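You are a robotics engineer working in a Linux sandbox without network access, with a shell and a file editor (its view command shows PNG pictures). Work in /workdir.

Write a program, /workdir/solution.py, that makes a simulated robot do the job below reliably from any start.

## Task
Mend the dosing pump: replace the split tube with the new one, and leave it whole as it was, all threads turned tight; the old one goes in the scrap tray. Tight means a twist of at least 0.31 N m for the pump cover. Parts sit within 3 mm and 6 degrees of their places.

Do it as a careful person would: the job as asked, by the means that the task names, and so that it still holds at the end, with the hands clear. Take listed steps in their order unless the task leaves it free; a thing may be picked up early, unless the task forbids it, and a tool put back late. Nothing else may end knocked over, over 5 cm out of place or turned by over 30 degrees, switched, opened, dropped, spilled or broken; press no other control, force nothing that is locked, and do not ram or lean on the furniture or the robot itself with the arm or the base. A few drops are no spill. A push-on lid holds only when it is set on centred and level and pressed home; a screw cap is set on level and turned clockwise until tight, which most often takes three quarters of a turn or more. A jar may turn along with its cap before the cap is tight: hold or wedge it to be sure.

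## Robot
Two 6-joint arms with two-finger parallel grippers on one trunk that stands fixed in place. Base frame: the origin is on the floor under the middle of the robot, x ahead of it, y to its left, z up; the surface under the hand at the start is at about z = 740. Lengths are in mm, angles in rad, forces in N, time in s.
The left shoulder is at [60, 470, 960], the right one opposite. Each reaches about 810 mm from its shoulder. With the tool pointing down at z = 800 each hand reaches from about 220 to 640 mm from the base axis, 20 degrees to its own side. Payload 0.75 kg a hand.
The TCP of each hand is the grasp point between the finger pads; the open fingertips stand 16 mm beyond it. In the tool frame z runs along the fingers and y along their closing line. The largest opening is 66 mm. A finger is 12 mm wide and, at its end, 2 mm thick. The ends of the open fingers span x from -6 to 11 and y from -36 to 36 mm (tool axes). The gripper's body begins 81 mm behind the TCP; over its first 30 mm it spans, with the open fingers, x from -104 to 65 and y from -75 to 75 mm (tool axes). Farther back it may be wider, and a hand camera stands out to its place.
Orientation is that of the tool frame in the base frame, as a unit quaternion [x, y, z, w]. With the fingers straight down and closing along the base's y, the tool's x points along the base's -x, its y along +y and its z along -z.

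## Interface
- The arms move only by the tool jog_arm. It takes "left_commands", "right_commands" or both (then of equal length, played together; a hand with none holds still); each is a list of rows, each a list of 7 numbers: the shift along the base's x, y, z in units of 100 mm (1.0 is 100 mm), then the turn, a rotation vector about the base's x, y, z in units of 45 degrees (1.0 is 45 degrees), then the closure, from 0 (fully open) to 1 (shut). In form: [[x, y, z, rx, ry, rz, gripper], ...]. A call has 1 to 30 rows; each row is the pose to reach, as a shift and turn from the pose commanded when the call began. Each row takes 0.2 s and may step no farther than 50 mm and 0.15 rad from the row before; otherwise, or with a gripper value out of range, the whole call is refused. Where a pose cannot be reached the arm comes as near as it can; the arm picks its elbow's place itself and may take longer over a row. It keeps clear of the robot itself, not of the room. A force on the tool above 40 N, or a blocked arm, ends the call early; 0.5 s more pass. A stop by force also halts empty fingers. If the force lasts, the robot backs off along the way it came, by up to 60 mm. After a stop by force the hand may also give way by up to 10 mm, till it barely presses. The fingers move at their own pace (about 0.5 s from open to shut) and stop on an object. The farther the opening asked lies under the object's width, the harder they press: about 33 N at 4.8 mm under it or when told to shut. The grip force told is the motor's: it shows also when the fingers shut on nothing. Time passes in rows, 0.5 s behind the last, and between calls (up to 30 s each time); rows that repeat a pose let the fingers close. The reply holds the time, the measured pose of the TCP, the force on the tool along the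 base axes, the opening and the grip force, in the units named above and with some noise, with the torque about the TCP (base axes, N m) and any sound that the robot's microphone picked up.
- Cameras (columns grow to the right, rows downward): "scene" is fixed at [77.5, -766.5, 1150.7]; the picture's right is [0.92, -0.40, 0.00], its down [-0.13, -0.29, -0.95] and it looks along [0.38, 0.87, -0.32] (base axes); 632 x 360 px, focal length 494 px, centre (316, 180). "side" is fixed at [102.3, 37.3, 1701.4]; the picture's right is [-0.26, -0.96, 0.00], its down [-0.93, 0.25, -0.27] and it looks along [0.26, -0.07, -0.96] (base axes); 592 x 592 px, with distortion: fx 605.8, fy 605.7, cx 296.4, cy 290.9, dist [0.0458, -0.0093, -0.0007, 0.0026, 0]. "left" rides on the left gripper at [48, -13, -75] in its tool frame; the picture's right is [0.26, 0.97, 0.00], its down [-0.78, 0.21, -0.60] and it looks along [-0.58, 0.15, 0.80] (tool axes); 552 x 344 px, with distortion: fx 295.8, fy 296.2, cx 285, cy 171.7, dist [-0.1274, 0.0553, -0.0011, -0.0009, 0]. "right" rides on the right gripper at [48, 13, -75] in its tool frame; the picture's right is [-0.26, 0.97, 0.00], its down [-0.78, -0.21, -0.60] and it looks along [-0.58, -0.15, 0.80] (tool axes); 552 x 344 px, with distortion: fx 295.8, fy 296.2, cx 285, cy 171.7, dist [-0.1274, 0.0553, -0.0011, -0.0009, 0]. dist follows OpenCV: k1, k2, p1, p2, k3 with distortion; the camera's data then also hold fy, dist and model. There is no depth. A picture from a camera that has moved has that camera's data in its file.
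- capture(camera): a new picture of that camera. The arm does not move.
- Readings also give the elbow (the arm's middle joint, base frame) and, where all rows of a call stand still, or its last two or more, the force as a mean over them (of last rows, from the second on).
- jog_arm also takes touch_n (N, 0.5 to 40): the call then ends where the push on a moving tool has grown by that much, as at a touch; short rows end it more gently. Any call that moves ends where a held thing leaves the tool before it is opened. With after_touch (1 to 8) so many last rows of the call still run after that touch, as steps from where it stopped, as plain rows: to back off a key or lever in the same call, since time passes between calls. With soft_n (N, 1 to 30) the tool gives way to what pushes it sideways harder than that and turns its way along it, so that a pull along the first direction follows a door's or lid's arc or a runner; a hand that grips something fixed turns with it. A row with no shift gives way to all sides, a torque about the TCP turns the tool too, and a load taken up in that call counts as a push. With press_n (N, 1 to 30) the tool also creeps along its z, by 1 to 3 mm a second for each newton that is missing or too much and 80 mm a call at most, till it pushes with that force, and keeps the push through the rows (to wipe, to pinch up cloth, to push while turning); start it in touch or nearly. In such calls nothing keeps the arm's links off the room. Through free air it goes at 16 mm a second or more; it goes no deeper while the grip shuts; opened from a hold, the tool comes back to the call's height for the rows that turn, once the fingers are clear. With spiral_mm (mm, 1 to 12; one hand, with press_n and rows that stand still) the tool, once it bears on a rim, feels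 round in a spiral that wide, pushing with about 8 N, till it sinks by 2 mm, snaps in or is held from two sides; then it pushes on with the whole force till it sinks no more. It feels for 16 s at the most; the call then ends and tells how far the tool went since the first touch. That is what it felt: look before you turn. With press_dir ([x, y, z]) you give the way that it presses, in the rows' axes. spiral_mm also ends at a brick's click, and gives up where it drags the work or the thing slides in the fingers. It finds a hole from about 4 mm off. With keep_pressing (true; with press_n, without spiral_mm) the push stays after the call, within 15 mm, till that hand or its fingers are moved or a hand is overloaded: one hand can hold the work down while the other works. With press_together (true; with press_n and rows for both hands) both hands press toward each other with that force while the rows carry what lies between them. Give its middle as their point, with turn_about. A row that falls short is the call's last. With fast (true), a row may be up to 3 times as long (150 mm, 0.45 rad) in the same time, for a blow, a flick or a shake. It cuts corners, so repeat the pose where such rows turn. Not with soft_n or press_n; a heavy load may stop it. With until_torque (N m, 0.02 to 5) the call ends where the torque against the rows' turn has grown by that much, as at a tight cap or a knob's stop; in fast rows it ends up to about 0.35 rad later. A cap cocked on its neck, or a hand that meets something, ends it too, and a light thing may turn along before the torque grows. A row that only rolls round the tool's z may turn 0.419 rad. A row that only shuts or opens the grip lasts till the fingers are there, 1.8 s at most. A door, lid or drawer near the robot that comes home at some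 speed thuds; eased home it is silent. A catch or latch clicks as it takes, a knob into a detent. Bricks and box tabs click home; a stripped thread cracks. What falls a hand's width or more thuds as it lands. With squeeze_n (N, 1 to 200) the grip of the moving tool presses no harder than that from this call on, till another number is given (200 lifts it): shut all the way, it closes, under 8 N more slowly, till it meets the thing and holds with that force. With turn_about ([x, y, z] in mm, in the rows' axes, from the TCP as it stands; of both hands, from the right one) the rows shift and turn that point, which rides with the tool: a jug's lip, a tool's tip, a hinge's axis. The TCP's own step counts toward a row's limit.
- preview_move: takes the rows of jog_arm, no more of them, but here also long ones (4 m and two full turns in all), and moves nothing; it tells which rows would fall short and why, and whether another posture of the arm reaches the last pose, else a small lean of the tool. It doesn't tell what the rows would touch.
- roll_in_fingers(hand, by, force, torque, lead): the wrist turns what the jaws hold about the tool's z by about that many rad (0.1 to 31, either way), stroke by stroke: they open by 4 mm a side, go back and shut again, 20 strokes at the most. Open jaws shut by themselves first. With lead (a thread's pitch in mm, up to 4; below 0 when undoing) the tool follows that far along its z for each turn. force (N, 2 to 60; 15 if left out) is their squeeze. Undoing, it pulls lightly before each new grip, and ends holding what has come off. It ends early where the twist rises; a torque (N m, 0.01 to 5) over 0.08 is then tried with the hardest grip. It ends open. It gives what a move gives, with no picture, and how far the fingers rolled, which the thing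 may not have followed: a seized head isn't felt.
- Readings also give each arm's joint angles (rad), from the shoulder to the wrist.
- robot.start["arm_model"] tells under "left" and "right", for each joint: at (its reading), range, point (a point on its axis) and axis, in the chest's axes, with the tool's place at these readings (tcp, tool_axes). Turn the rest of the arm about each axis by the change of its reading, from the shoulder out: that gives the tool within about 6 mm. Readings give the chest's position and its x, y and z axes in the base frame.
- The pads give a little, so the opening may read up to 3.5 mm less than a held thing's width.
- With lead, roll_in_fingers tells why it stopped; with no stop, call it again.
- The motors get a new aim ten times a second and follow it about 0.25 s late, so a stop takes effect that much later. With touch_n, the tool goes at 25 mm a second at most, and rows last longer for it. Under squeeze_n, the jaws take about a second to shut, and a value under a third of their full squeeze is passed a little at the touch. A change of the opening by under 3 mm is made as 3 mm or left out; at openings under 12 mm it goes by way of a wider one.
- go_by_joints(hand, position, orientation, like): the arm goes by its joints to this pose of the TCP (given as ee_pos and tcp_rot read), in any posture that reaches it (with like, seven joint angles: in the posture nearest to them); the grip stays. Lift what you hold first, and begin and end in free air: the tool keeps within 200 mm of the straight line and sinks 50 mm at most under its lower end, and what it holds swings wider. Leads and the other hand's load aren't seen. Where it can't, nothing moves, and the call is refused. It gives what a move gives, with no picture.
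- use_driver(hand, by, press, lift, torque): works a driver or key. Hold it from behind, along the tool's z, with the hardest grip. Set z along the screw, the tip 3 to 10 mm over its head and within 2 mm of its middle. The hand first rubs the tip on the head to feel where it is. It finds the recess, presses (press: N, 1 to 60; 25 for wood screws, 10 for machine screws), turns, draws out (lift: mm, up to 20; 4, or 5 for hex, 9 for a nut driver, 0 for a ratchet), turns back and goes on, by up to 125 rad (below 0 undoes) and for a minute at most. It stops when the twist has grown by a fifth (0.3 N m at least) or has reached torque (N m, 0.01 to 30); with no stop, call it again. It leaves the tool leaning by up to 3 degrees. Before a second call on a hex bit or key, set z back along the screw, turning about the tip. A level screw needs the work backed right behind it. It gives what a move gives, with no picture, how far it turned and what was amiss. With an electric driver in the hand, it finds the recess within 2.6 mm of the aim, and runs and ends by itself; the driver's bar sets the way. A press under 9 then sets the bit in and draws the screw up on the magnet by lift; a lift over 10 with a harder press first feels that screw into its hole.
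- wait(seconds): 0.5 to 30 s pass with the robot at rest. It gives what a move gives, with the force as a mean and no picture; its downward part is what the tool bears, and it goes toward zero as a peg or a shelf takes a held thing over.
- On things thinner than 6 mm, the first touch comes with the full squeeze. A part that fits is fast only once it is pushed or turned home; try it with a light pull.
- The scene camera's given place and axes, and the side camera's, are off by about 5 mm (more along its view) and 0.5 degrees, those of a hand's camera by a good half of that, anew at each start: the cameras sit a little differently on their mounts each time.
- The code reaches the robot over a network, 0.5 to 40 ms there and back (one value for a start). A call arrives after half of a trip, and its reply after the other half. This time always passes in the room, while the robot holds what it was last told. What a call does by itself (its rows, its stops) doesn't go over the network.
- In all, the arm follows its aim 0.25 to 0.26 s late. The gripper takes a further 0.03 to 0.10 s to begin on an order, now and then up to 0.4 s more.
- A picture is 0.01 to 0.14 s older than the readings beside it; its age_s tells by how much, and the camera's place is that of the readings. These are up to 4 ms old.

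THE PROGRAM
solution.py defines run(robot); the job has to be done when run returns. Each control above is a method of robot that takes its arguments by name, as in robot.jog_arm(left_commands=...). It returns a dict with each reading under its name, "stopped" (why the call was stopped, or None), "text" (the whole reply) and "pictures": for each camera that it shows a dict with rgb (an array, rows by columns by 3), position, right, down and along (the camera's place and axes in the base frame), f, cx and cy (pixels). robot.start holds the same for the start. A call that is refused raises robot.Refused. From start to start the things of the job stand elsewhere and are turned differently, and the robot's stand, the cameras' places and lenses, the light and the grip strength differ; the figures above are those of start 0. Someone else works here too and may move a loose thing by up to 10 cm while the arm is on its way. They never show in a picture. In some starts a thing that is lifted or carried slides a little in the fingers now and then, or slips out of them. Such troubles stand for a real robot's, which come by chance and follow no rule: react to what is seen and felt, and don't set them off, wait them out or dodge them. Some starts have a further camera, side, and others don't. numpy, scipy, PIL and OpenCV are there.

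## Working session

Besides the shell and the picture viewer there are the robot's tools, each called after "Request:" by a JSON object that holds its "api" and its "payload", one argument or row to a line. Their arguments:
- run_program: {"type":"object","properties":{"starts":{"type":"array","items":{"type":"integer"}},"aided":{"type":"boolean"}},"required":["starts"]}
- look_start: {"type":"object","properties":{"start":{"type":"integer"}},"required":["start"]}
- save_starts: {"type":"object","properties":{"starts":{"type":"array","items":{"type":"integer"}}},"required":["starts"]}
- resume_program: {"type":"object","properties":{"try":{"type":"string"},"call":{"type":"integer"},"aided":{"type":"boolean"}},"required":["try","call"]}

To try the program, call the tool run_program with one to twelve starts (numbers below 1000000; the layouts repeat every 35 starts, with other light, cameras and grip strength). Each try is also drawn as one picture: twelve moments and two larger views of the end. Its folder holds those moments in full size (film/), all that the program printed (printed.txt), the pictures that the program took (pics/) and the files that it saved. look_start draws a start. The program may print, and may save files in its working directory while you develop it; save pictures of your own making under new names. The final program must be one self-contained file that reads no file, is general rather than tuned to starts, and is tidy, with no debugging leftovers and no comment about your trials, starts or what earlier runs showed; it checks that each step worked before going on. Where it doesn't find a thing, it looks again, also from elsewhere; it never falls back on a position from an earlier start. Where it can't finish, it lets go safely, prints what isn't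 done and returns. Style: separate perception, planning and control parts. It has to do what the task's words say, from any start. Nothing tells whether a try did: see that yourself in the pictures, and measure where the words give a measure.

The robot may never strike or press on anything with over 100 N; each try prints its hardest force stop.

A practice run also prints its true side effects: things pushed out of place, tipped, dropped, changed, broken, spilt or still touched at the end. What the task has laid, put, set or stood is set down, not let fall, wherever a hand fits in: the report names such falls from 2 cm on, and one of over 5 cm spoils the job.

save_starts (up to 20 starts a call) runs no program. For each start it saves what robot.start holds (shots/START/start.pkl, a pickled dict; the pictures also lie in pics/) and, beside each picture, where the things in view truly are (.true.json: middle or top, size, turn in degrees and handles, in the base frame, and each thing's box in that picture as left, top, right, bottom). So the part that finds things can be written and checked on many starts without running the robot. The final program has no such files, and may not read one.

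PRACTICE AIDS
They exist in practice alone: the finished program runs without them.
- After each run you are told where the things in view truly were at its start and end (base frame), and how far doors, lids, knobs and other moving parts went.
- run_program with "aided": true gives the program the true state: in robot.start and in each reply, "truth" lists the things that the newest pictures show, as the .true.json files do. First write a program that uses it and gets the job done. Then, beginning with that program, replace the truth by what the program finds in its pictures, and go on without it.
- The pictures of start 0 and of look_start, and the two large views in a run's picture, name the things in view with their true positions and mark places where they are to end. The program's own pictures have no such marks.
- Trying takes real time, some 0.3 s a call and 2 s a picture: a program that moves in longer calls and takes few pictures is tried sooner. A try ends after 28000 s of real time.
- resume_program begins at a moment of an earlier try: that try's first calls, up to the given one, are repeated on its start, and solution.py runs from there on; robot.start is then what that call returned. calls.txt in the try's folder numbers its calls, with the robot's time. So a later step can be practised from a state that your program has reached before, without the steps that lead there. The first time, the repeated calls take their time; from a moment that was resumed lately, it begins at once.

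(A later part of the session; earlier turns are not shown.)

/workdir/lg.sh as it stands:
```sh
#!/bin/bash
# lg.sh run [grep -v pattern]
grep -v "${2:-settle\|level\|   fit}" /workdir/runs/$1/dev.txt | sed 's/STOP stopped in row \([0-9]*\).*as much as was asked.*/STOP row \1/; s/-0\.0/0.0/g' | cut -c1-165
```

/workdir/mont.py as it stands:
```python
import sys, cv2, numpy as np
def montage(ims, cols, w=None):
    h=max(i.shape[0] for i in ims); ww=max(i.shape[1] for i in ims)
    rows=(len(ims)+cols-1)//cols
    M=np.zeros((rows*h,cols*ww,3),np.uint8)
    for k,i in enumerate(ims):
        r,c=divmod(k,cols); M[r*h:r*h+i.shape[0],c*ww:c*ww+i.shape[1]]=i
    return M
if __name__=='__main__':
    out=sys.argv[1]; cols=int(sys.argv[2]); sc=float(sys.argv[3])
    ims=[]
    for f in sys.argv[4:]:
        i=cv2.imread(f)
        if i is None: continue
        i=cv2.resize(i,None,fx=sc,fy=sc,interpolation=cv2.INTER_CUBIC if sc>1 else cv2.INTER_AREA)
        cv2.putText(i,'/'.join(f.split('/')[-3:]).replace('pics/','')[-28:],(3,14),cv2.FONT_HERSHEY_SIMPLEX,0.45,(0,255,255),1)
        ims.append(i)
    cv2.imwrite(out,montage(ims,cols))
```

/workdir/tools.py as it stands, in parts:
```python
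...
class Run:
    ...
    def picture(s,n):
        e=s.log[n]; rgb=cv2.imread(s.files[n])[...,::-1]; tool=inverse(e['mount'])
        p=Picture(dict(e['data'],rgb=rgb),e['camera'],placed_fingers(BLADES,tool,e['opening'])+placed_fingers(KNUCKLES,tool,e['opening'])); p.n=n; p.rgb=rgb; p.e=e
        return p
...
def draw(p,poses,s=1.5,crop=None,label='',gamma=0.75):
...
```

```bash
cd /workdir && for s in 2 3 6; do echo == $s; ./lg.sh 018_start$s "settle\|level" | head -42; done
```

```text
== 2
mounts [array([ 49.49, -15.23, -76.13]), array([ 49.21,  12.01, -77.67])]
   anywhere3 pump 0.73/355 c0.44 (457.9 28.8 806.0|-1.6 -1.1 -73.0) T(451.4 32.1 807|t0 y-74)
   fit3 pump 0.73/355 c0.44 (457.9 28.8 806.0|-1.6 -1.1 -73.0) T(451.4 32.1 807|t0 y-74)
   fit5 pump 0.76/340 c0.53 (455.3 27.7 801.3|-2.0 -1.2 -72.7) T(451.4 32.1 807|t0 y-74)
   fit8 pump 0.87/317 c0.47 (442.6 32.8 804.0|-1.8 3.5 -73.1) T(451.4 32.1 807|t0 y-74)
   anywhere11 scrap tray T(428 -126 745|t0 y-91)
   fit11 scrap tray NOT SEEN T(428 -126 745|t0 y-91)
   anywhere13 scrap tray 0.89/228 c0.64 (429.5 -118.9 743.3|-0.1 0.9 -89.9) 0.89/228 c0.63 (429.5 -118.9 743.4|-0.1 1.0 90.1) T(428 -126 745|t0 y-91)
   fit13 scrap tray 0.89/228 c0.63 0.89/228 c0.64 (429.5 -118.9 743.4|-0.1 1.0 90.1) T(428 -126 745|t0 y-91)
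   anywhere16 new tube 0.97/166 c0.71 (491.4 181.6 749.2|0.0 0.0 -101.3) 0.96/170 c0.72 (491.3 181.6 749.3|1.2 0.0 -101.4) T(480.4 169.2 745|t0 y-102)
   fit16 new tube 0.97/166 c0.71 0.96/170 c0.72 (491.4 181.6 749.2|0.0 0.0 -101.3) T(480.4 169.2 745|t0 y-102)
Done: find the parts.
   fit20 pump 0.73/509 c0.33 (465.3 45.3 809.0|0.5 -0.7 -73.2) T(451.4 32.1 807|t0 y-74)
   fit20 cover 1.00/86 c0.73 1.00/69 c0.71 (462.4 41.4 807.1|0.0 0.0 -73.5) T(452 32 806.5|t0 y-74)
   fit23 cover 0.90/125 c0.49 (462.5 42.3 806.8|0.0 0.0 -73.6) T(452 32 806.5|t0 y-74)
[28] close_on l (462.8 41.7 871.2|0.1 0.2 -73.9) s599 F -9 8 0 M 0.12 0.02 0.07 tw0.07 w 11.2
[30] roll l (462.4 42.8 872.8|0.1 0.3 122.1) s598 F -14 14 4 M 0.06 -0.16 -0.18 tw-0.18 w 11.2
   fit38 pump 0.76/492 c0.33 (461.9 41.6 806.8|0.2 -0.1 -73.4) T(451.4 32.1 807|t0 y-74)
   fit38 cover 0.86/87 c0.75 0.96/84 c0.75 (464.5 41.4 808.0|1.0 -2.1 121.5) T(452 32 809.5|t0 y121)
   fit43 cover 0.60/124 c0.53 0.98/121 c0.52 0.98/122 c0.53 (461.2 41.9 809.0|0.8 1.1 121.9) T(452 32 809.5|t0 y121)
[48] close_on l (462.3 42.0 876.5|0.2 0.5 -57.8) s600 F -13 13 -1 M 0.03 0.06 0.03 tw0.03 w 11.2
[50] roll l (463.3 39.4 878.1|-0.2 0.8 122.0) s603 F 8 -9 6 M 0.09 0.1 -0.15 tw-0.15 w 11.2
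   fit58 pump 0.74/444 c0.36 (460.9 39.6 806.9|0.4 0.3 -73.4) T(451.4 32.1 807|t0 y-74)
   fit58 cover 1.00/67 c0.74 1.00/66 c0.72 (463.2 38.1 810.1|0.0 0.0 -59.9) T(452 32 810.5|t0 y-60)
   fit62 cover 0.94/123 c0.50 (463.6 39.7 810.9|0.0 0.0 -59.9) T(452 32 810.5|t0 y-60)
[67] close_on l (464.4 38.5 879.1|-0.5 -0.9 -59.7) s599 F -3 3 0 M 0.06 0.14 -0.1 tw-0.10 w 11.2
[69] roll l (464.6 38.6 879.0|-0.7 -1.1 -39.0) s599 F 2 -3 2 M 0.15 0.12 -0.15 tw-0.15 w 11.2
   fit75 pump 0.75/521 c0.42 (463.0 38.3 807.1|-0.3 0.7 -73.5) T(452.4 32.1 807|t0 y-74)
   fit75 cover 1.00/81 c0.85 1.00/49 c0.82 (467.3 40.2 808.2|0.0 0.0 -39.0) T(452 32 810.5|t0 y-39)
   plan cover left (0.0 0.0 64.0|0.0 -10.0 0.0) [568]
   fit77 pump 0.73/461 c0.40 (467.0 40.0 807.0|-0.2 0.3 -73.8) T(452.4 32.1 807|t0 y-74)
   fit77 cover 0.93/80 c0.74 1.00/82 c0.75 (469.6 40.5 806.5|0.0 0.0 -39.1) T(452 32 810.5|t0 y-39)
   fit81 cover 0.82/119 c0.78 (470.5 41.8 802.5|0.1 -0.1 -38.8) T(452 32 810.5|t0 y-39)
[86] close_on l (472.2 38.0 873.6|-7.1 -8.6 -38.8) s569 F -12 12 20 M 0.1 -0.35 -0.11 tw-0.17 w 11.2
   fit88 cover 0.51/103 c0.58 0.58/101 c0.60 (469.9 41.8 806.5|0.3 0.5 -38.4) T(453 31 811.5|t1 y-39)
Setback: the cover is still on its thread.
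[91] lower l (471.9 38.0 873.7|-7.1 -8.7 -38.7) s569 F 8 -9 6 M 0.34 0.23 -0.1 tw-0.12 w 11.2
   fit97 pump 0.73/528 c0.42 (468.8 41.1 807.3|0.3 -0.2 -73.5) T(452.4 31.1 807|t0 y-74)
   fit97 cover 0.95/78 c0.86 1.00/84 c0.86 (469.8 39.4 802.7|0.0 0.0 -39.1) T(452 32 810.5|t0 y-40)
   fit101 cover 0.87/119 c0.77 (469.4 41.2 802.2|0.0 0.0 -39.0) T(452 32 810.5|t0 y-40)
[106] close_on l (468.2 39.3 872.0|-1.5 -1.5 -39.3) s596 F -8 9 7 M -0.13 -0.43 0.03 tw0.02 w 11.2
[108] roll l (466.1 42.0 871.8|-0.1 -0.4 122.0) s599 F -9 11 12 M 0.09 -0.32 -0.19 tw-0.19 w 11.2
== 3
mounts [array([ 47.86, -10.86, -74.09]), array([ 48.7 ,  11.26, -73.11])]
   anywhere3 pump 0.77/404 c0.48 (420.0 -8.4 805.0|-3.1 1.1 -99.0) T(427.9 13.4 807|t0 y-96)
   fit3 pump 0.77/404 c0.48 (420.0 -8.4 805.0|-3.1 1.1 -99.0) T(427.9 13.4 807|t0 y-96)
   fit5 pump 0.79/346 c0.56 (417.8 -5.1 811.1|-3.1 1.0 -98.5) T(427.9 13.4 807|t0 y-96)
   fit8 pump 0.78/349 c0.58 (427.5 21.3 809.4|2.0 0.6 -98.1) T(427.9 13.4 807|t0 y-96)
   anywhere10 scrap tray 0.95/171 c0.64 (439.6 -172.4 738.3|0.1 -0.5 -90.2) 0.94/172 c0.64 (439.7 -172.4 738.1|0.1 -0.5 89.8) T(438 -163 745|t0 y-88)
   fit10 scrap tray 0.94/172 c0.64 0.95/171 c0.64 (439.7 -172.4 738.1|0.1 -0.5 89.8) T(438 -163 745|t0 y-88)
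   anywhere13 new tube 0.99/197 c0.87 (400.3 144.3 745.8|0.0 0.0 -90.8) 0.99/197 c0.88 (399.8 144.2 746.9|-0.1 0.9 -90.7) T(399 144 745|t0 y-88)
   fit13 new tube 0.99/197 c0.87 0.99/197 c0.88 (400.3 144.3 745.8|0.0 0.0 -90.8) T(399 144 745|t0 y-88)
Done: find the parts.
   anywhere17 pump T(427.9 13.4 807|t0 y-96)
   fit17 pump 0.67/505 c0.30 (428.4 19.3 807.2|0.3 -1.0 -98.4) T(427.9 13.4 807|t0 y-96)
   fit17 cover 1.00/57 c0.73 1.00/91 c0.76 (422.9 17.5 806.7|0.0 0.0 -98.7) T(428 14 806.5|t0 y-96)
   fit20 cover 0.80/126 c0.51 (424.1 17.4 807.0|0.0 0.0 -98.6) T(428 14 806.5|t0 y-96)
[25] close_on l (423.9 20.2 872.0|0.2 0.2 -98.3) s589 F -14 17 0 M -0.19 0.0 -0.11 tw-0.11 w 11.2
[28] roll l (424.1 17.1 874.1|-0.7 -0.5 117.3) s589 F 7 -9 8 M 0.32 0.18 -0.17 tw-0.17 w 11.2
   anywhere36 pump 0.71/528 c0.43 (421.8 16.6 806.2|-0.2 0.4 -98.5) T(427.9 13.4 807|t0 y-96)
   fit36 pump 0.71/536 c0.43 0.71/528 c0.43 (421.8 16.6 806.2|-0.2 0.4 -98.5) T(427.9 13.4 807|t0 y-96)
   fit36 cover 1.00/86 c0.78 1.00/61 c0.75 (424.4 17.2 807.1|0.0 0.0 116.6) T(428 14 809.5|t0 y119)
   fit40 cover 0.69/127 c0.52 (425.8 17.7 809.0|0.0 0.0 116.7) T(428 14 809.5|t0 y119)
[44] close_on l (426.2 16.6 872.4|0.0 -0.1 -63.1) s593 F -12 16 0 M -0.1 -0.16 -0.17 tw-0.17 w 11.2
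[46] roll l (424.9 19.0 873.8|-0.1 0.0 116.4) s590 F 6 -6 12 M 0.25 0.39 -0.23 tw-0.23 w 11.2
   anywhere54 pump 0.71/536 c0.43 (424.1 17.7 806.9|-0.1 0.1 -98.5) T(428.9 13.4 807|t0 y-96)
   fit54 pump 0.71/534 c0.43 0.71/536 c0.43 (424.1 17.7 806.9|-0.1 0.1 -98.5) T(428.9 13.4 807|t0 y-96)
   fit54 cover 0.99/84 c0.76 1.00/53 c0.74 (424.9 17.7 808.7|0.0 0.0 -63.8) T(428 14 810.5|t0 y-61)
   plan cover left (0.0 0.0 64.0|0.0 -20.0 180.0) [524]
   fit57 pump 0.80/489 c0.39 (428.3 19.0 807.4|0.4 -1.1 -98.3) T(428.9 13.4 807|t0 y-96)
   anywhere57 cover 1.00/46 c0.81 (422.0 17.3 809.9|0.0 0.0 -63.4) 1.00/47 c0.81 (421.3 18.0 809.5|0.7 0.6 -63.5) T(428 14 810.5|t0 y-61)
   fit57 cover 1.00/43 c0.81 1.00/47 c0.81 1.00/46 c0.81 (422.0 17.3 809.9|0.0 0.0 -63.4) T(428 14 810.5|t0 y-61)
   fit62 cover 0.69/127 c0.64 (421.5 17.5 810.6|0.0 0.0 -63.6) T(428 14 810.5|t0 y-61)
[65] close_on l (421.4 18.1 874.2|-18.1 -8.7 116.6) s521 F 3 -4 0 M 0.09 -0.16 0.13 tw0.09 w 11.2
   fit67 cover 0.90/102 c0.38 0.90/102 c0.37 (420.4 18.3 819.1|0.4 0.2 -63.7) T(427 14 819.5|t0 y-61)
   spot [426. 288.] room 75
   fit72 cover 0.79/101 c0.51 0.82/102 c0.48 (423.7 289.8 768.6|0.6 0.2 88.7) T(434 285 771.5|t5 y91)
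[75] STOP stopped in row 5 (left hand): the force on the tool changed 
[75] lower l (418.6 293.2 785.9|20.7 0.3 -89.6) s436 F 0 1 -2 M 0.09 -0.14 0.03 tw0.08 w 11.2
Done: take the cover off.
   plan rotor left (0.0 0.0 37.0|3.1 -9.5 -162.0) [555]
   fit82 pump 0.82/626 c0.59 (421.9 15.8 806.5|-0.4 0.4 -98.6) T(428.9 13.4 807|t0 y-96)
   fit82 rotor 0.94/121 c0.65 0.94/120 c0.66 (424.6 17.5 809.0|0.0 0.0 -98.8) T(429 13 807|t0 y-96)
   fit85 rotor 0.91/139 c0.55 (423.6 17.9 808.4|0.0 0.0 -98.8) T(429 13 807|t0 y-96)
[88] close_on l (423.0 19.2 843.8|-9.6 -1.3 99.1) s556 F -6 8 2 M 0.0 0.08 0.07 tw0.06 w 20.2
== 6
mounts [array([ 47.45, -13.43, -76.67]), array([ 52.19,  14.09, -78.61])]
   anywhere3 pump 0.78/372 c0.39 (417.6 -11.7 805.0|0.6 3.2 -107.6) T(425.3 -20.4 807|t0 y-107)
   fit3 pump 0.78/372 c0.39 (417.6 -11.7 805.0|0.6 3.2 -107.6) T(425.3 -20.4 807|t0 y-107)
   fit5 pump 0.83/319 c0.48 (417.5 -13.6 805.1|0.1 3.5 -107.2) T(425.3 -20.4 807|t0 y-107)
   anywhere8 pump T(425.3 -20.4 807|t0 y-107)
   fit8 pump 0.64/317 c0.43 (417.8 -12.0 808.7|1.5 0.8 -104.9) T(425.3 -20.4 807|t0 y-107)
   anywhere10 scrap tray 0.76/138 c0.83 (460.6 -193.6 731.2|0.4 1.0 88.8) 0.75/141 c0.79 (455.3 -190.4 738.1|-0.2 2.7 -91.8) T(438 -192 745|t0 y-93)
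   fit10 scrap tray 0.76/138 c0.83 0.75/141 c0.79 (460.6 -193.6 731.2|0.4 1.0 88.8) T(438 -192 745|t0 y-93)
   anywhere13 new tube 0.94/185 c0.81 (439.6 121.4 749.7|-0.7 1.3 -93.6) 0.92/183 c0.81 (440.4 121.4 748.2|0.0 0.0 -93.8) T(427 117.5 745|t0 y-93)
   fit13 new tube 0.92/183 c0.81 0.94/185 c0.81 (440.4 121.4 748.2|0.0 0.0 -93.8) T(427 117.5 745|t0 y-93)
Done: find the parts.
   anywhere18 pump 0.65/495 c0.25 (429.2 -23.3 808.4|-0.1 -0.7 -105.1) T(425.3 -20.4 807|t0 y-107)
   fit18 pump 0.65/509 c0.25 0.65/495 c0.25 (429.1 -23.3 808.4|0.0 -0.8 -105.1) T(425.3 -20.4 807|t0 y-107)
   fit18 cover 1.00/82 c0.66 0.99/81 c0.66 (424.9 -23.6 806.9|0.0 0.0 -105.1) T(425 -20 806.5|t0 y-107)
   fit21 cover 0.95/119 c0.47 (424.0 -22.8 807.1|0.0 0.0 -105.1) T(425 -20 806.5|t0 y-107)
[25] close_on r (424.0 -22.5 871.4|-0.2 -0.3 -105.2) s587 F 6 8 1 M 0.11 0.18 0.14 tw0.14 w 11.0
[28] roll r (424.5 -22.7 874.9|0.2 -0.4 -140.7) s586 F 5 4 -2 M 0.08 0.22 -0.12 tw-0.12 w 11.0
   fit36 pump 0.77/495 c0.41 (422.0 -23.2 806.4|0.0 1.0 -104.9) T(425.3 -19.4 807|t0 y-107)
   fit36 cover 0.95/77 c0.78 0.97/78 c0.77 (429.7 -22.5 804.1|0.0 0.0 -141.7) T(425 -20 810.5|t0 y-143)
   fit41 cover 0.86/118 c0.76 (430.1 -24.1 801.2|-0.1 -0.1 -141.4) T(425 -20 810.5|t0 y-143)
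[46] close_on r (430.7 -20.8 872.0|0.6 -0.4 38.6) s590 F -7 -8 19 M -0.65 0.06 0.12 tw0.12 w 11.0
[48] roll r (426.2 -22.6 872.3|-0.9 1.0 -152.6) s593 F -21 -22 22 M 0.12 -0.43 -0.32 tw-0.32 w 11.0
   fit55 pump 0.79/498 c0.38 (428.8 -22.4 807.1|0.2 0.1 -104.6) T(426.3 -19.4 807|t0 y-107)
   fit55 cover 0.90/83 c0.79 1.00/53 c0.71 (432.4 -23.3 800.9|0.0 0.0 26.3) T(426 -19 810.5|t0 y24)
   plan cover right (0.0 0.0 64.0|0.0 -10.0 180.0) [559]
   anywhere58 pump 0.66/519 c0.24 (431.8 -25.2 806.9|-0.4 -0.7 -104.8) T(426.3 -19.4 807|t0 y-107)
   fit58 pump 0.66/524 c0.24 0.66/519 c0.24 (431.8 -25.2 806.9|-0.4 -0.7 -104.8) T(426.3 -19.4 807|t0 y-107)
   fit58 cover 0.89/74 c0.55 0.95/77 c0.56 (425.3 -22.3 799.7|0.0 0.0 26.9) T(426 -19 810.5|t0 y24)
   fit62 cover 0.88/114 c0.80 (424.9 -19.1 798.2|0.0 0.0 26.8) T(426 -19 810.5|t0 y24)
[67] close_on r (429.7 -19.7 872.5|5.2 -9.8 -153.2) s558 F -10 -15 26 M -0.48 0.02 0.05 tw0.13 w 11.0
   fit69 cover 0.75/101 c0.60 0.76/101 c0.62 (424.3 -19.4 799.0|-0.3 0.3 27.0) T(426 -19 810.5|t0 y25)
Setback: the cover is still on its thread.
[72] lower r (429.8 -19.9 872.7|4.8 -10.0 -153.3) s558 F -5 -5 8 M 0.17 0.05 0.04 tw0.07 w 11.0
   fit79 pump 0.74/500 c0.39 (425.8 -20.7 806.9|0.3 0.8 -104.5) T(426.3 -18.4 807|t0 y-107)
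   fit79 cover 0.85/80 c0.84 0.92/86 c0.83 (434.8 -22.3 797.5|0.0 0.0 26.0) T(426 -19 810.5|t0 y24)
   fit84 cover 0.86/114 c0.75 (432.0 -24.2 799.3|0.1 0.0 26.2) T(426 -19 810.5|t0 y24)
[89] close_on r (433.7 -20.8 872.6|1.3 -0.9 26.4) s589 F 1 3 20 M -0.34 -0.11 0.09 tw0.08 w 11.0
[91] roll r (436.0 -30.0 872.4|0.3 0.1 -147.0) s588 F -3 1 26 M -1.5 0.1 -2.93 tw-2.93 w 24.4
   anywhere99 pump 0.57/574 c0.30 (435.3 -29.4 807.6|-0.3 -0.3 44.5) T(432 -24.9 807|t0 y42)
   fit99 pump 0.30/540 c0.19 0.57/574 c0.30 (435.3 -29.4 807.6|-0.3 -0.3 44.5) T(432 -24.9 807|t0 y42)
   anywhere101 pump 0.61/497 c0.29 (439.0 -31.3 807.9|0.0 -1.6 43.8) T(432 -24.9 807|t0 y42)
   fit101 pump 0.61/490 c0.29 0.61/497 c0.29 (439.0 -31.3 807.9|-0.1 -1.6 43.8) T(432 -24.9 807|t0 y42)
```

```bash
cd /workdir && python3 tools.py 2 2 crop=130,20,330,260 018_start6:18,55,79,84 && ./lg.sh 018_start2 "settle\|level" | sed -n 43,62p;  ./lg.sh 018_start3 "settle\|level\|   fit" | sed -n 14,140p
```

```text
   fit116 pump 0.73/486 c0.36 (468.1 39.5 807.1|0.2 -1.0 -72.9) T(452.4 31.1 807|t0 y-74)
   fit116 cover 1.00/64 c0.75 1.00/49 c0.72 (462.9 38.5 809.5|0.0 0.0 124.5) T(452 31 810.5|t0 y124)
   fit119 cover 0.95/121 c0.53 (462.9 39.7 810.4|0.0 0.1 124.5) T(452 31 810.5|t0 y124)
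[122] close_on l (462.9 40.0 872.9|-0.1 0.0 -55.2) s600 F -13 14 -1 M 0.04 -0.1 0.06 tw0.06 w 11.2
[124] roll l (446.6 31.8 875.7|0.9 1.7 117.0) s601 F -6 5 11 M -0.55 0.03 -1.82 tw-1.84 w 28.7
   anywhere132 pump 0.71/525 c0.38 (443.5 24.9 807.3|-0.9 0.5 80.5) T(434.2 17.6 807|t0 y80)
   fit132 pump 0.16/493 c0.17 0.71/525 c0.38 (443.5 24.9 807.3|-0.9 0.5 80.5) T(434.2 17.6 807|t0 y80)
   fit132 cover 1.00/78 c0.66 0.99/77 c0.67 (445.8 29.2 811.2|0.0 0.0 -62.0) T(434 18 810.5|t0 y-62)
   fit136 cover 0.90/118 c0.50 (446.2 29.4 810.6|0.0 0.0 -61.8) T(434 18 810.5|t0 y-62)
[138] close_on l (446.4 29.8 871.9|0.5 0.1 -61.7) s597 F 10 -12 7 M 0.28 0.13 0.02 tw0.02 w 10.8
[140] roll l (447.0 27.8 872.5|0.8 0.5 119.5) s601 F -9 11 2 M -0.26 -0.44 -0.14 tw-0.14 w 10.8
   fit148 pump 0.75/473 c0.38 (446.1 30.0 806.7|0.0 -0.1 80.8) T(434.2 17.6 807|t0 y80)
   fit148 cover 1.00/73 c0.70 1.00/69 c0.67 (445.9 29.4 809.9|0.0 0.0 119.7) T(434 18 811.5|t0 y119)
   fit153 cover 0.87/124 c0.49 (446.1 29.4 810.7|0.0 0.0 119.7) T(434 18 811.5|t0 y119)
[155] close_on l (445.5 29.7 875.7|-0.4 -0.2 -60.1) s594 F 16 -18 0 M 0.06 0.16 -0.14 tw-0.14 w 10.8
[157] roll l (444.7 28.6 876.9|-1.0 -0.6 84.4) s593 F 12 -11 0 M 0.16 0.05 -0.1 tw-0.10 w 11.2
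   anywhere165 pump 0.78/559 c0.39 (445.2 30.2 807.2|0.2 -0.1 99.6) T(433.2 17.7 807|t0 y99)
   fit165 pump 0.34/546 c0.21 0.78/559 c0.39 (445.2 30.2 807.2|0.2 -0.1 99.6) T(433.2 17.7 807|t0 y99)
   fit165 cover 0.85/85 c0.67 0.85/84 c0.67 (444.5 27.7 809.7|0.0 0.0 -94.2) T(433 17 810.5|t0 y-95)
   fit169 cover 0.97/123 c0.47 (445.0 28.3 810.7|0.0 0.1 -94.1) T(433 17 810.5|t0 y-95)
   anywhere57 cover 1.00/46 c0.81 (422.0 17.3 809.9|0.0 0.0 -63.4) 1.00/47 c0.81 (421.3 18.0 809.5|0.7 0.6 -63.5) T(428 14 810.5|t0 y-61)
[65] close_on l (421.4 18.1 874.2|-18.1 -8.7 116.6) s521 F 3 -4 0 M 0.09 -0.16 0.13 tw0.09 w 11.2
   spot [426. 288.] room 75
[75] STOP stopped in row 5 (left hand): the force on the tool changed 
[75] lower l (418.6 293.2 785.9|20.7 0.3 -89.6) s436 F 0 1 -2 M 0.09 -0.14 0.03 tw0.08 w 11.2
Done: take the cover off.
   plan rotor left (0.0 0.0 37.0|3.1 -9.5 -162.0) [555]
[88] close_on l (423.0 19.2 843.8|-9.6 -1.3 99.1) s556 F -6 8 2 M 0.0 0.08 0.07 tw0.06 w 20.2
      hung 0.43/129 c0.17 (-1.8 -1.7 23.7|9.0 -6.5 1.6)
      hung 0.65/108 c0.37 (-0.7 -0.1 2.2|-0.4 -1.1 -2.8)
   hangs False rotor (0.4 -0.1 23.9|8.2 -3.2 2.8) T(-0 -2 22|t8 y2) tube T(-1 2 11|t11 y0)
   spot [339. 351.] room 57
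[104] STOP stopped in row 6 (left hand): the force on the tool changed 
[104] lower l (332.2 356.3 775.4|8.2 1.3 -89.7) s311 F 0 0 -1 M 0.03 -0.11 0.01 tw0.02 w 20.5
Done: take the rotor out.
   plan split tube right (0.0 -71.8 26.0|0.0 10.0 0.0) [550, 425]
[115] close_on r (357.4 19.6 838.2|16.2 -11.1 -97.8) s510 F -7 -9 1 M 0.0 0.18 -0.12 tw-0.16 w 14.1
[123] STOP stopped in row 6 (right hand): the force on the tool changed
[123] lower r (389.8 -169.3 775.1|9.6 -0.1 -89.3) s424 F 0 -1 2 M 0.01 0.08 0.06 tw0.05 w 14.1
Done: put the split tube in the scrap tray.
   plan new tube left (0.0 -71.8 26.0|0.0 0.0 0.0) [421, 534]
   plan new tube left (0.0 -71.8 26.0|0.0 0.0 0.0) [421, 536]
[139] close_on l (321.9 145.8 771.7|-0.1 0.0 -91.1) s416 F -5 5 3 M 0.18 0.05 0.04 tw0.04 w 14.1
[142] rel new tube (-0.7 -0.9 44.8|-0.3 1.2 -0.4) T(0 -0 44|t3 y0) 0.66 0.76 F -8 13 -1
[145] rel new tube (-2.1 -1.5 29.0|-0.4 1.5 -0.4) T(-1 -0 28|t2 y0) 0.71 0.70 F 3 -5 -5
[149] rel new tube (-0.7 1.0 13.9|-0.1 8.6 -1.6) T(2 2 12|t7 y-1) 0.66 0.73 F 1 -1 -2
[153] rel new tube (0.7 -0.9 15.0|-0.4 6.8 -2.1) T(3 0 13|t5 y-1) 0.68 0.69 F 7 -11 -3
[155] rel new tube (0.6 -0.7 14.8|-0.3 6.2 -1.9) T(3 0 13|t5 y-1) 0.70 0.71 F 7 -12 -1
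[160] rel new tube (0.7 1.1 2.2|0.5 -0.6 -1.2) T(1 2 1|t1 y0) 0.73 0.74 F 3 -2 7
[165] rel new tube (-1.7 -1.8 14.9|-0.3 8.3 -0.8) T(1 -1 13|t8 y0) 0.67 0.70 F 0 1 -4
[170] rel new tube (0.2 0.0 14.0|-0.1 6.9 -1.7) T(3 1 12|t6 y-1) 0.69 0.74 F -6 7 0
[175] rel new tube (0.1 1.1 1.5|0.1 -0.9 -0.7) T(-0 2 0|t0 y1) 0.77 0.69 F 4 -4 7
[181] rel new tube (-0.2 1.4 2.2|-0.3 0.0 -0.3) T(-0 2 0|t0 y1) 0.82 0.84 0.84 F 7 -10 -1
Setback: the new tube does not sit in its place.
   plan new tube left (0.0 -71.8 26.0|0.0 0.0 0.0) [538, 536]
   plan new tube left (0.0 -71.8 26.0|0.0 0.0 0.0) [538, 537]
[191] close_on l (355.9 24.5 835.6|-0.5 0.2 -98.4) s538 F 0 -1 3 M 0.01 0.03 0.08 tw0.08 w 14.1
[194] rel new tube (-1.1 -0.7 46.7|-0.1 -0.6 0.2) T(-1 -0 46|t0 y1) 0.64 0.73 F 8 -11 -4
[196] rel new tube (0.7 0.0 35.7|0.0 -0.5 0.3) T(1 1 35|t0 y1) 0.70 0.72 F 0 0 3
[201] rel new tube (0.6 -0.9 15.2|0.1 9.5 -2.0) T(3 0 14|t8 y-2) 0.61 0.64 F 1 -4 -2
[206] rel new tube (0.6 -0.8 14.9|-0.5 6.5 -2.2) T(2 0 14|t5 y-2) 0.70 0.72 F -8 12 2
[211] rel new tube (0.6 1.1 2.6|0.6 0.1 -0.9) T(1 2 1|t1 y1) 0.71 0.63 F 4 -3 6
[216] rel new tube (0.4 -1.1 17.1|-0.4 8.3 -1.0) T(3 0 15|t7 y-1) 0.63 0.66 F -2 4 -5
[221] rel new tube (0.1 0.5 15.1|0.1 6.7 -2.0) T(2 2 13|t6 y-1) 0.71 0.73 F -6 8 3
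[226] rel new tube (1.3 0.5 1.8|0.4 -1.1 -1.5) T(1 2 0|t0 y0) 0.73 0.68 F 2 -1 9
[232] rel new tube (0.8 0.7 2.1|-0.4 -0.1 -1.0) T(1 2 0|t0 y0) 0.80 0.88 0.86 F 7 -11 -2
Done: fit the new tube.
   plan rotor left (0.0 0.0 37.0|3.1 -9.5 -162.0) [316, 559]
   plan rotor left (0.0 0.0 37.0|3.1 -9.5 -162.0) [316, 558]
   anywhere239 rotor T(318 408 740|t0 y80)
   anywhere242 rotor 0.99/68 c0.10 (306.5 403.3 742.7|0.0 0.0 -101.8) 0.99/67 c0.09 (306.4 403.1 742.9|-0.5 0.1 78.2) T(318 408 740|t0 y80)
   anywhere244 rotor 1.00/42 c0.49 (312.2 402.9 741.4|0.0 0.0 -101.7) 1.00/40 c0.48 (311.0 400.6 744.5|-2.0 0.1 -103.0) T(318 408 740|t0 y80)
   plan rotor left (0.0 0.0 37.0|3.1 -9.5 -162.0) [267, 558]
[258] close_on l (307.4 412.3 777.7|9.9 1.1 -84.3) s267 F -1 -1 0 M 0.09 0.07 0.09 tw0.10 w 20.2
[263] rel rotor (0.8 2.0 45.3|0.3 -0.2 0.2) T(1 2 44|t1 y1) 0.89 0.72 F 3 -3 2
[265] rel rotor (-0.7 0.1 32.4|0.2 -0.2 0.5) T(-1 0 32|t1 y1) 0.88 0.73 F -1 2 2
[267] rel rotor (0.0 0.3 23.1|-0.2 0.4 -0.2) T(0 0 22|t2 y1) 0.88 0.65 F 1 0 4
[270] rel rotor (0.2 -0.4 0.7|0.0 0.7 0.0) T(0 0 0|t1 y1) 0.84 0.65 F -4 8 6
[276] rel rotor (0.0 -0.4 1.2|0.0 0.0 1.4) T(0 0 0|t0 y0) 0.82 0.91 0.92 F -9 11 -2
Done: fit the rotor.
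   plan cover left (0.0 0.0 64.0|0.0 -20.0 180.0) [437, 547]
   plan cover left (0.0 0.0 64.0|0.0 -20.0 180.0) [437, 544]
[289] close_on l (415.8 295.3 783.1|20.3 0.0 -90.1) s431 F 2 -2 0 M 0.03 0.07 0.08 tw0.05 w 11.2
[293] rel cover (-2.5 3.5 49.2|0.2 0.2 0.0) T(-1 4 50|t1 y0) 0.67 0.68 0.59 F -9 9 -2
[295] rel cover (1.5 1.4 33.3|0.1 -2.3 0.3) T(0 2 34|t1 y0) 0.72 0.86 0.63 F 2 0 2
[298] rel cover (0.8 0.8 11.0|0.2 0.3 0.3) T(1 1 10|t3 y0) 0.87 0.85 0.62 F -2 4 -4
[303] rel cover (-2.0 2.7 9.4|0.3 0.3 0.0) T(-2 3 10|t3 y0) 0.93 0.93 0.57 F 1 -2 -4
[308] rel cover (0.3 -0.3 9.8|-0.2 0.0 0.0) T(0 0 10|t2 y0) 0.94 0.95 0.62 F 2 0 3
[310] rel cover (0.8 0.4 4.3|0.3 0.1 -0.4) T(1 0 4|t1 y0) 0.96 0.95 0.63 F 5 -2 11
[316] rel cover (-3.1 -1.0 -3.6|0.1 0.0 -0.5) T(0 0 4|t0 y0) 0.82 0.94 0.99 F 0 1 -5
Setback: the cover does not sit in its place.
   anywhere320 pump 0.69/526 c0.36 (418.9 18.0 805.2|-0.2 0.4 -98.5) T(428.9 12.4 807|t0 y-96)
[328] close_on l (423.2 17.9 873.4|-0.3 -0.1 -99.3) s589 F -3 4 4 M 0.07 -0.13 0.02 tw0.02 w 11.2
[331] roll l (426.6 24.0 873.5|0.5 0.5 115.6) s590 F 1 4 6 M 0.35 0.47 -1.41 tw-1.41 w 19.5
   anywhere339 pump 0.63/534 c0.40 (425.2 26.8 806.6|-0.1 0.3 86.9) T(433 20.3 807|t0 y89)
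   anywhere342 cover 1.00/80 c0.59 (432.9 20.7 809.4|-0.1 -0.3 87.5) 0.99/81 c0.59 (432.6 20.7 809.7|0.0 0.0 87.5) T(433 21 811.5|t0 y90)
[353] close_on l (428.2 17.6 874.4|-0.4 -0.1 -93.1) s592 F 5 -6 3 M 0.01 0.02 0.06 tw0.06 w 11.2
[355] roll l (428.1 17.8 874.2|-0.2 -0.7 -61.6) s591 F -11 16 0 M -0.49 -0.15 -0.92 tw-0.91 w 19.5
   anywhere362 pump 0.66/550 c0.40 (424.2 25.0 805.9|-0.5 -0.1 89.4) T(432 21.5 807|t0 y92)
   anywhere362 cover 1.00/89 c0.60 (424.9 27.6 811.1|0.0 0.0 91.0) 1.00/88 c0.58 (424.8 27.7 810.9|0.2 0.1 91.1) T(432 21 811.5|t0 y94)
[369] close_on l (425.8 28.3 879.7|0.0 0.3 -88.8) s586 F -9 10 1 M -0.21 0.02 0.09 tw0.09 w 11.2
[371] roll l (426.3 27.9 879.9|-0.3 0.1 -56.8) s585 F 10 -13 5 M 0.44 0.17 -0.16 tw-0.16 w 11.2
   anywhere377 pump 0.70/528 c0.40 (423.1 27.5 807.2|-0.4 0.0 89.4) T(432 21.5 807|t0 y92)
   plan cover left (0.0 0.0 64.0|0.0 10.0 180.0) [549, 555]
   anywhere379 pump 0.66/512 c0.38 (423.2 30.6 806.8|0.7 -0.2 89.4) T(432 21.5 807|t0 y92)
   plan cover left (0.0 0.0 64.0|0.0 10.0 180.0) [549, 556]
[387] close_on l (426.0 26.2 874.0|-8.2 -5.5 -57.1) s552 F 8 -12 0 M 0.1 0.11 0.09 tw0.09 w 11.2
[390] rel cover (1.2 0.8 51.6|0.0 -0.1 0.2) T(2 1 50|t0 y1) 0.91 0.92 0.68 F -11 12 -3
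[393] rel cover (-0.4 0.0 32.2|0.0 0.2 -0.1) T(1 1 30|t0 y-0) 0.96 0.95 0.60 F -8 10 -2
[398] rel cover (0.2 -0.7 8.8|-0.2 -0.1 0.2) T(1 -0 8|t1 y-0) 0.85 0.85 0.57 F 10 -12 -2
[400] rel cover (-0.7 -0.7 4.9|-0.4 0.0 0.1) T(-0 0 4|t0 y-0) 0.82 0.85 0.47 F 5 -6 10
   anywhere406 pump 0.63/531 c0.38 (422.6 27.1 806.4|-0.1 -0.2 89.4) T(432 21.5 807|t0 y92)
[406] rel cover (-1.2 -0.4 4.6|0.2 -0.1 0.2) T(-0 0 4|t0 y-0) 0.63 0.63 1.00 1.00 F 10 -11 1
[410] roll l (424.6 1.7 942.8|-4.8 -3.9 84.4) s599 F -6 9 -1 M 0.05 0.04 0.1 tw0.10 w 65.9
[416] close_on l (426.3 25.7 874.0|-0.1 0.2 89.1) s587 F 13 -16 0 M 0.03 0.06 0.0 tw0.00 w 11.2
[420] roll l (426.0 26.3 870.7|0.1 -0.5 141.0) s584 F -4 4 -2 M -0.2 -0.13 0.16 tw0.16 w 11.2
   anywhere427 pump 0.69/531 c0.45 (423.5 25.3 807.2|-0.7 0.4 89.5) T(432 21.5 807|t0 y92)
[428] roll l (405.1 44.3 940.9|1.9 -0.2 -44.0) s581 F 10 -12 0 M 0.03 0.04 0.1 tw0.10 w 65.9
[437] close_on l (429.9 27.0 869.6|-0.4 -0.6 -38.5) s584 F -6 6 7 M 0.26 0.15 0.03 tw0.03 w 11.2
[439] STOP stopped in row 11 (left hand): the torque grew by the amount asked; the commanded pose is now the measured one
[439] roll l (428.2 25.4 869.2|-0.7 -0.2 -81.1) s584 F 3 -4 4 M 0.01 0.04 -0.28 tw-0.28 w 11.2
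[440] roll l (428.0 25.6 869.2|-0.6 -0.2 -81.1) s585 F -10 11 -2 M -0.2 -0.15 0.19 tw0.19 w 11.2
[441] roll l (427.9 25.6 869.2|-0.6 -0.2 -81.7) s585 F -11 12 -2 M 0.05 -0.11 0.43 tw0.43 w 11.2
[442] roll l (427.8 25.7 869.2|-0.6 -0.1 -82.6) s584 F -11 12 -3 M 0.08 -0.1 0.56 tw0.56 w 11.2
Done: screw the cover on tight.
END 447 calls 660.1 s; cpu 40 new tubeT(-0 2 0|t0 y-0) rotorT(1 -0 0|t0 y-1)
```

View /workdir/v/a.png

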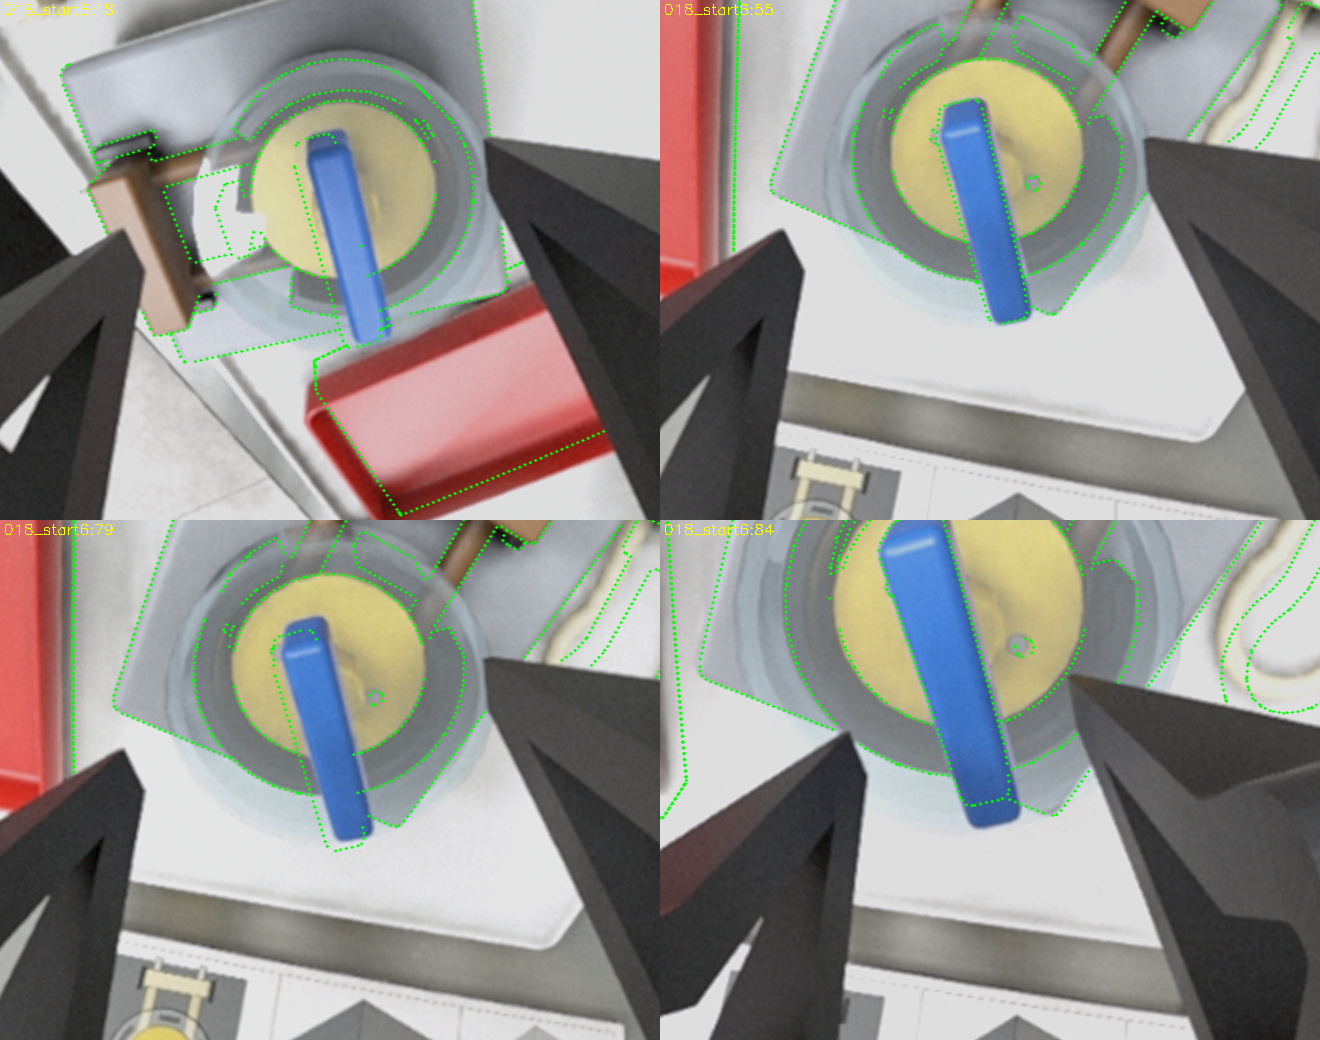

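```bash
cd /workdir && grep -n "rel cover" runs/017_start23/dev.txt | head -8 | cut -c1-120; python3 - <<'E'
from tools import *
ims=[]
for name,ns in (('018_start6',[21,84,69]),('018_start2',[81,88]),('018_start3',[316,310]),('017_start23',None)):
    r=Run(name)
    if ns is None: ns=[n for n,e in r.log.items() if e['load']=='cover'][2:4]
    for n in ns:
        p=r.picture(n); ims.append(draw(p,{},2,(170,0,220,260),f'{name}:{n}'))
cv2.imwrite('v/a.png',montage(ims,3))
E
```

```text
159:[273] rel cover (1.2 0.8 30.7|0.1 -0.1 0.1) T(-4 2 40|t1 y-1) 0.85 0.83 0.48 0.47 F 6 6 -4
194:[325] rel cover (2.6 -0.0 27.2|-0.5 -0.2 -0.2) T(-2 3 26|t13 y-1) 0.75 0.75 0.47 0.51 F 14 13 -2
196:[330] rel cover (-8.6 -2.4 2.8|-1.6 2.9 0.8) T(-5 1 10|t4 y-0) 0.66 0.80 0.44 0.50 F -11 -8 5
```

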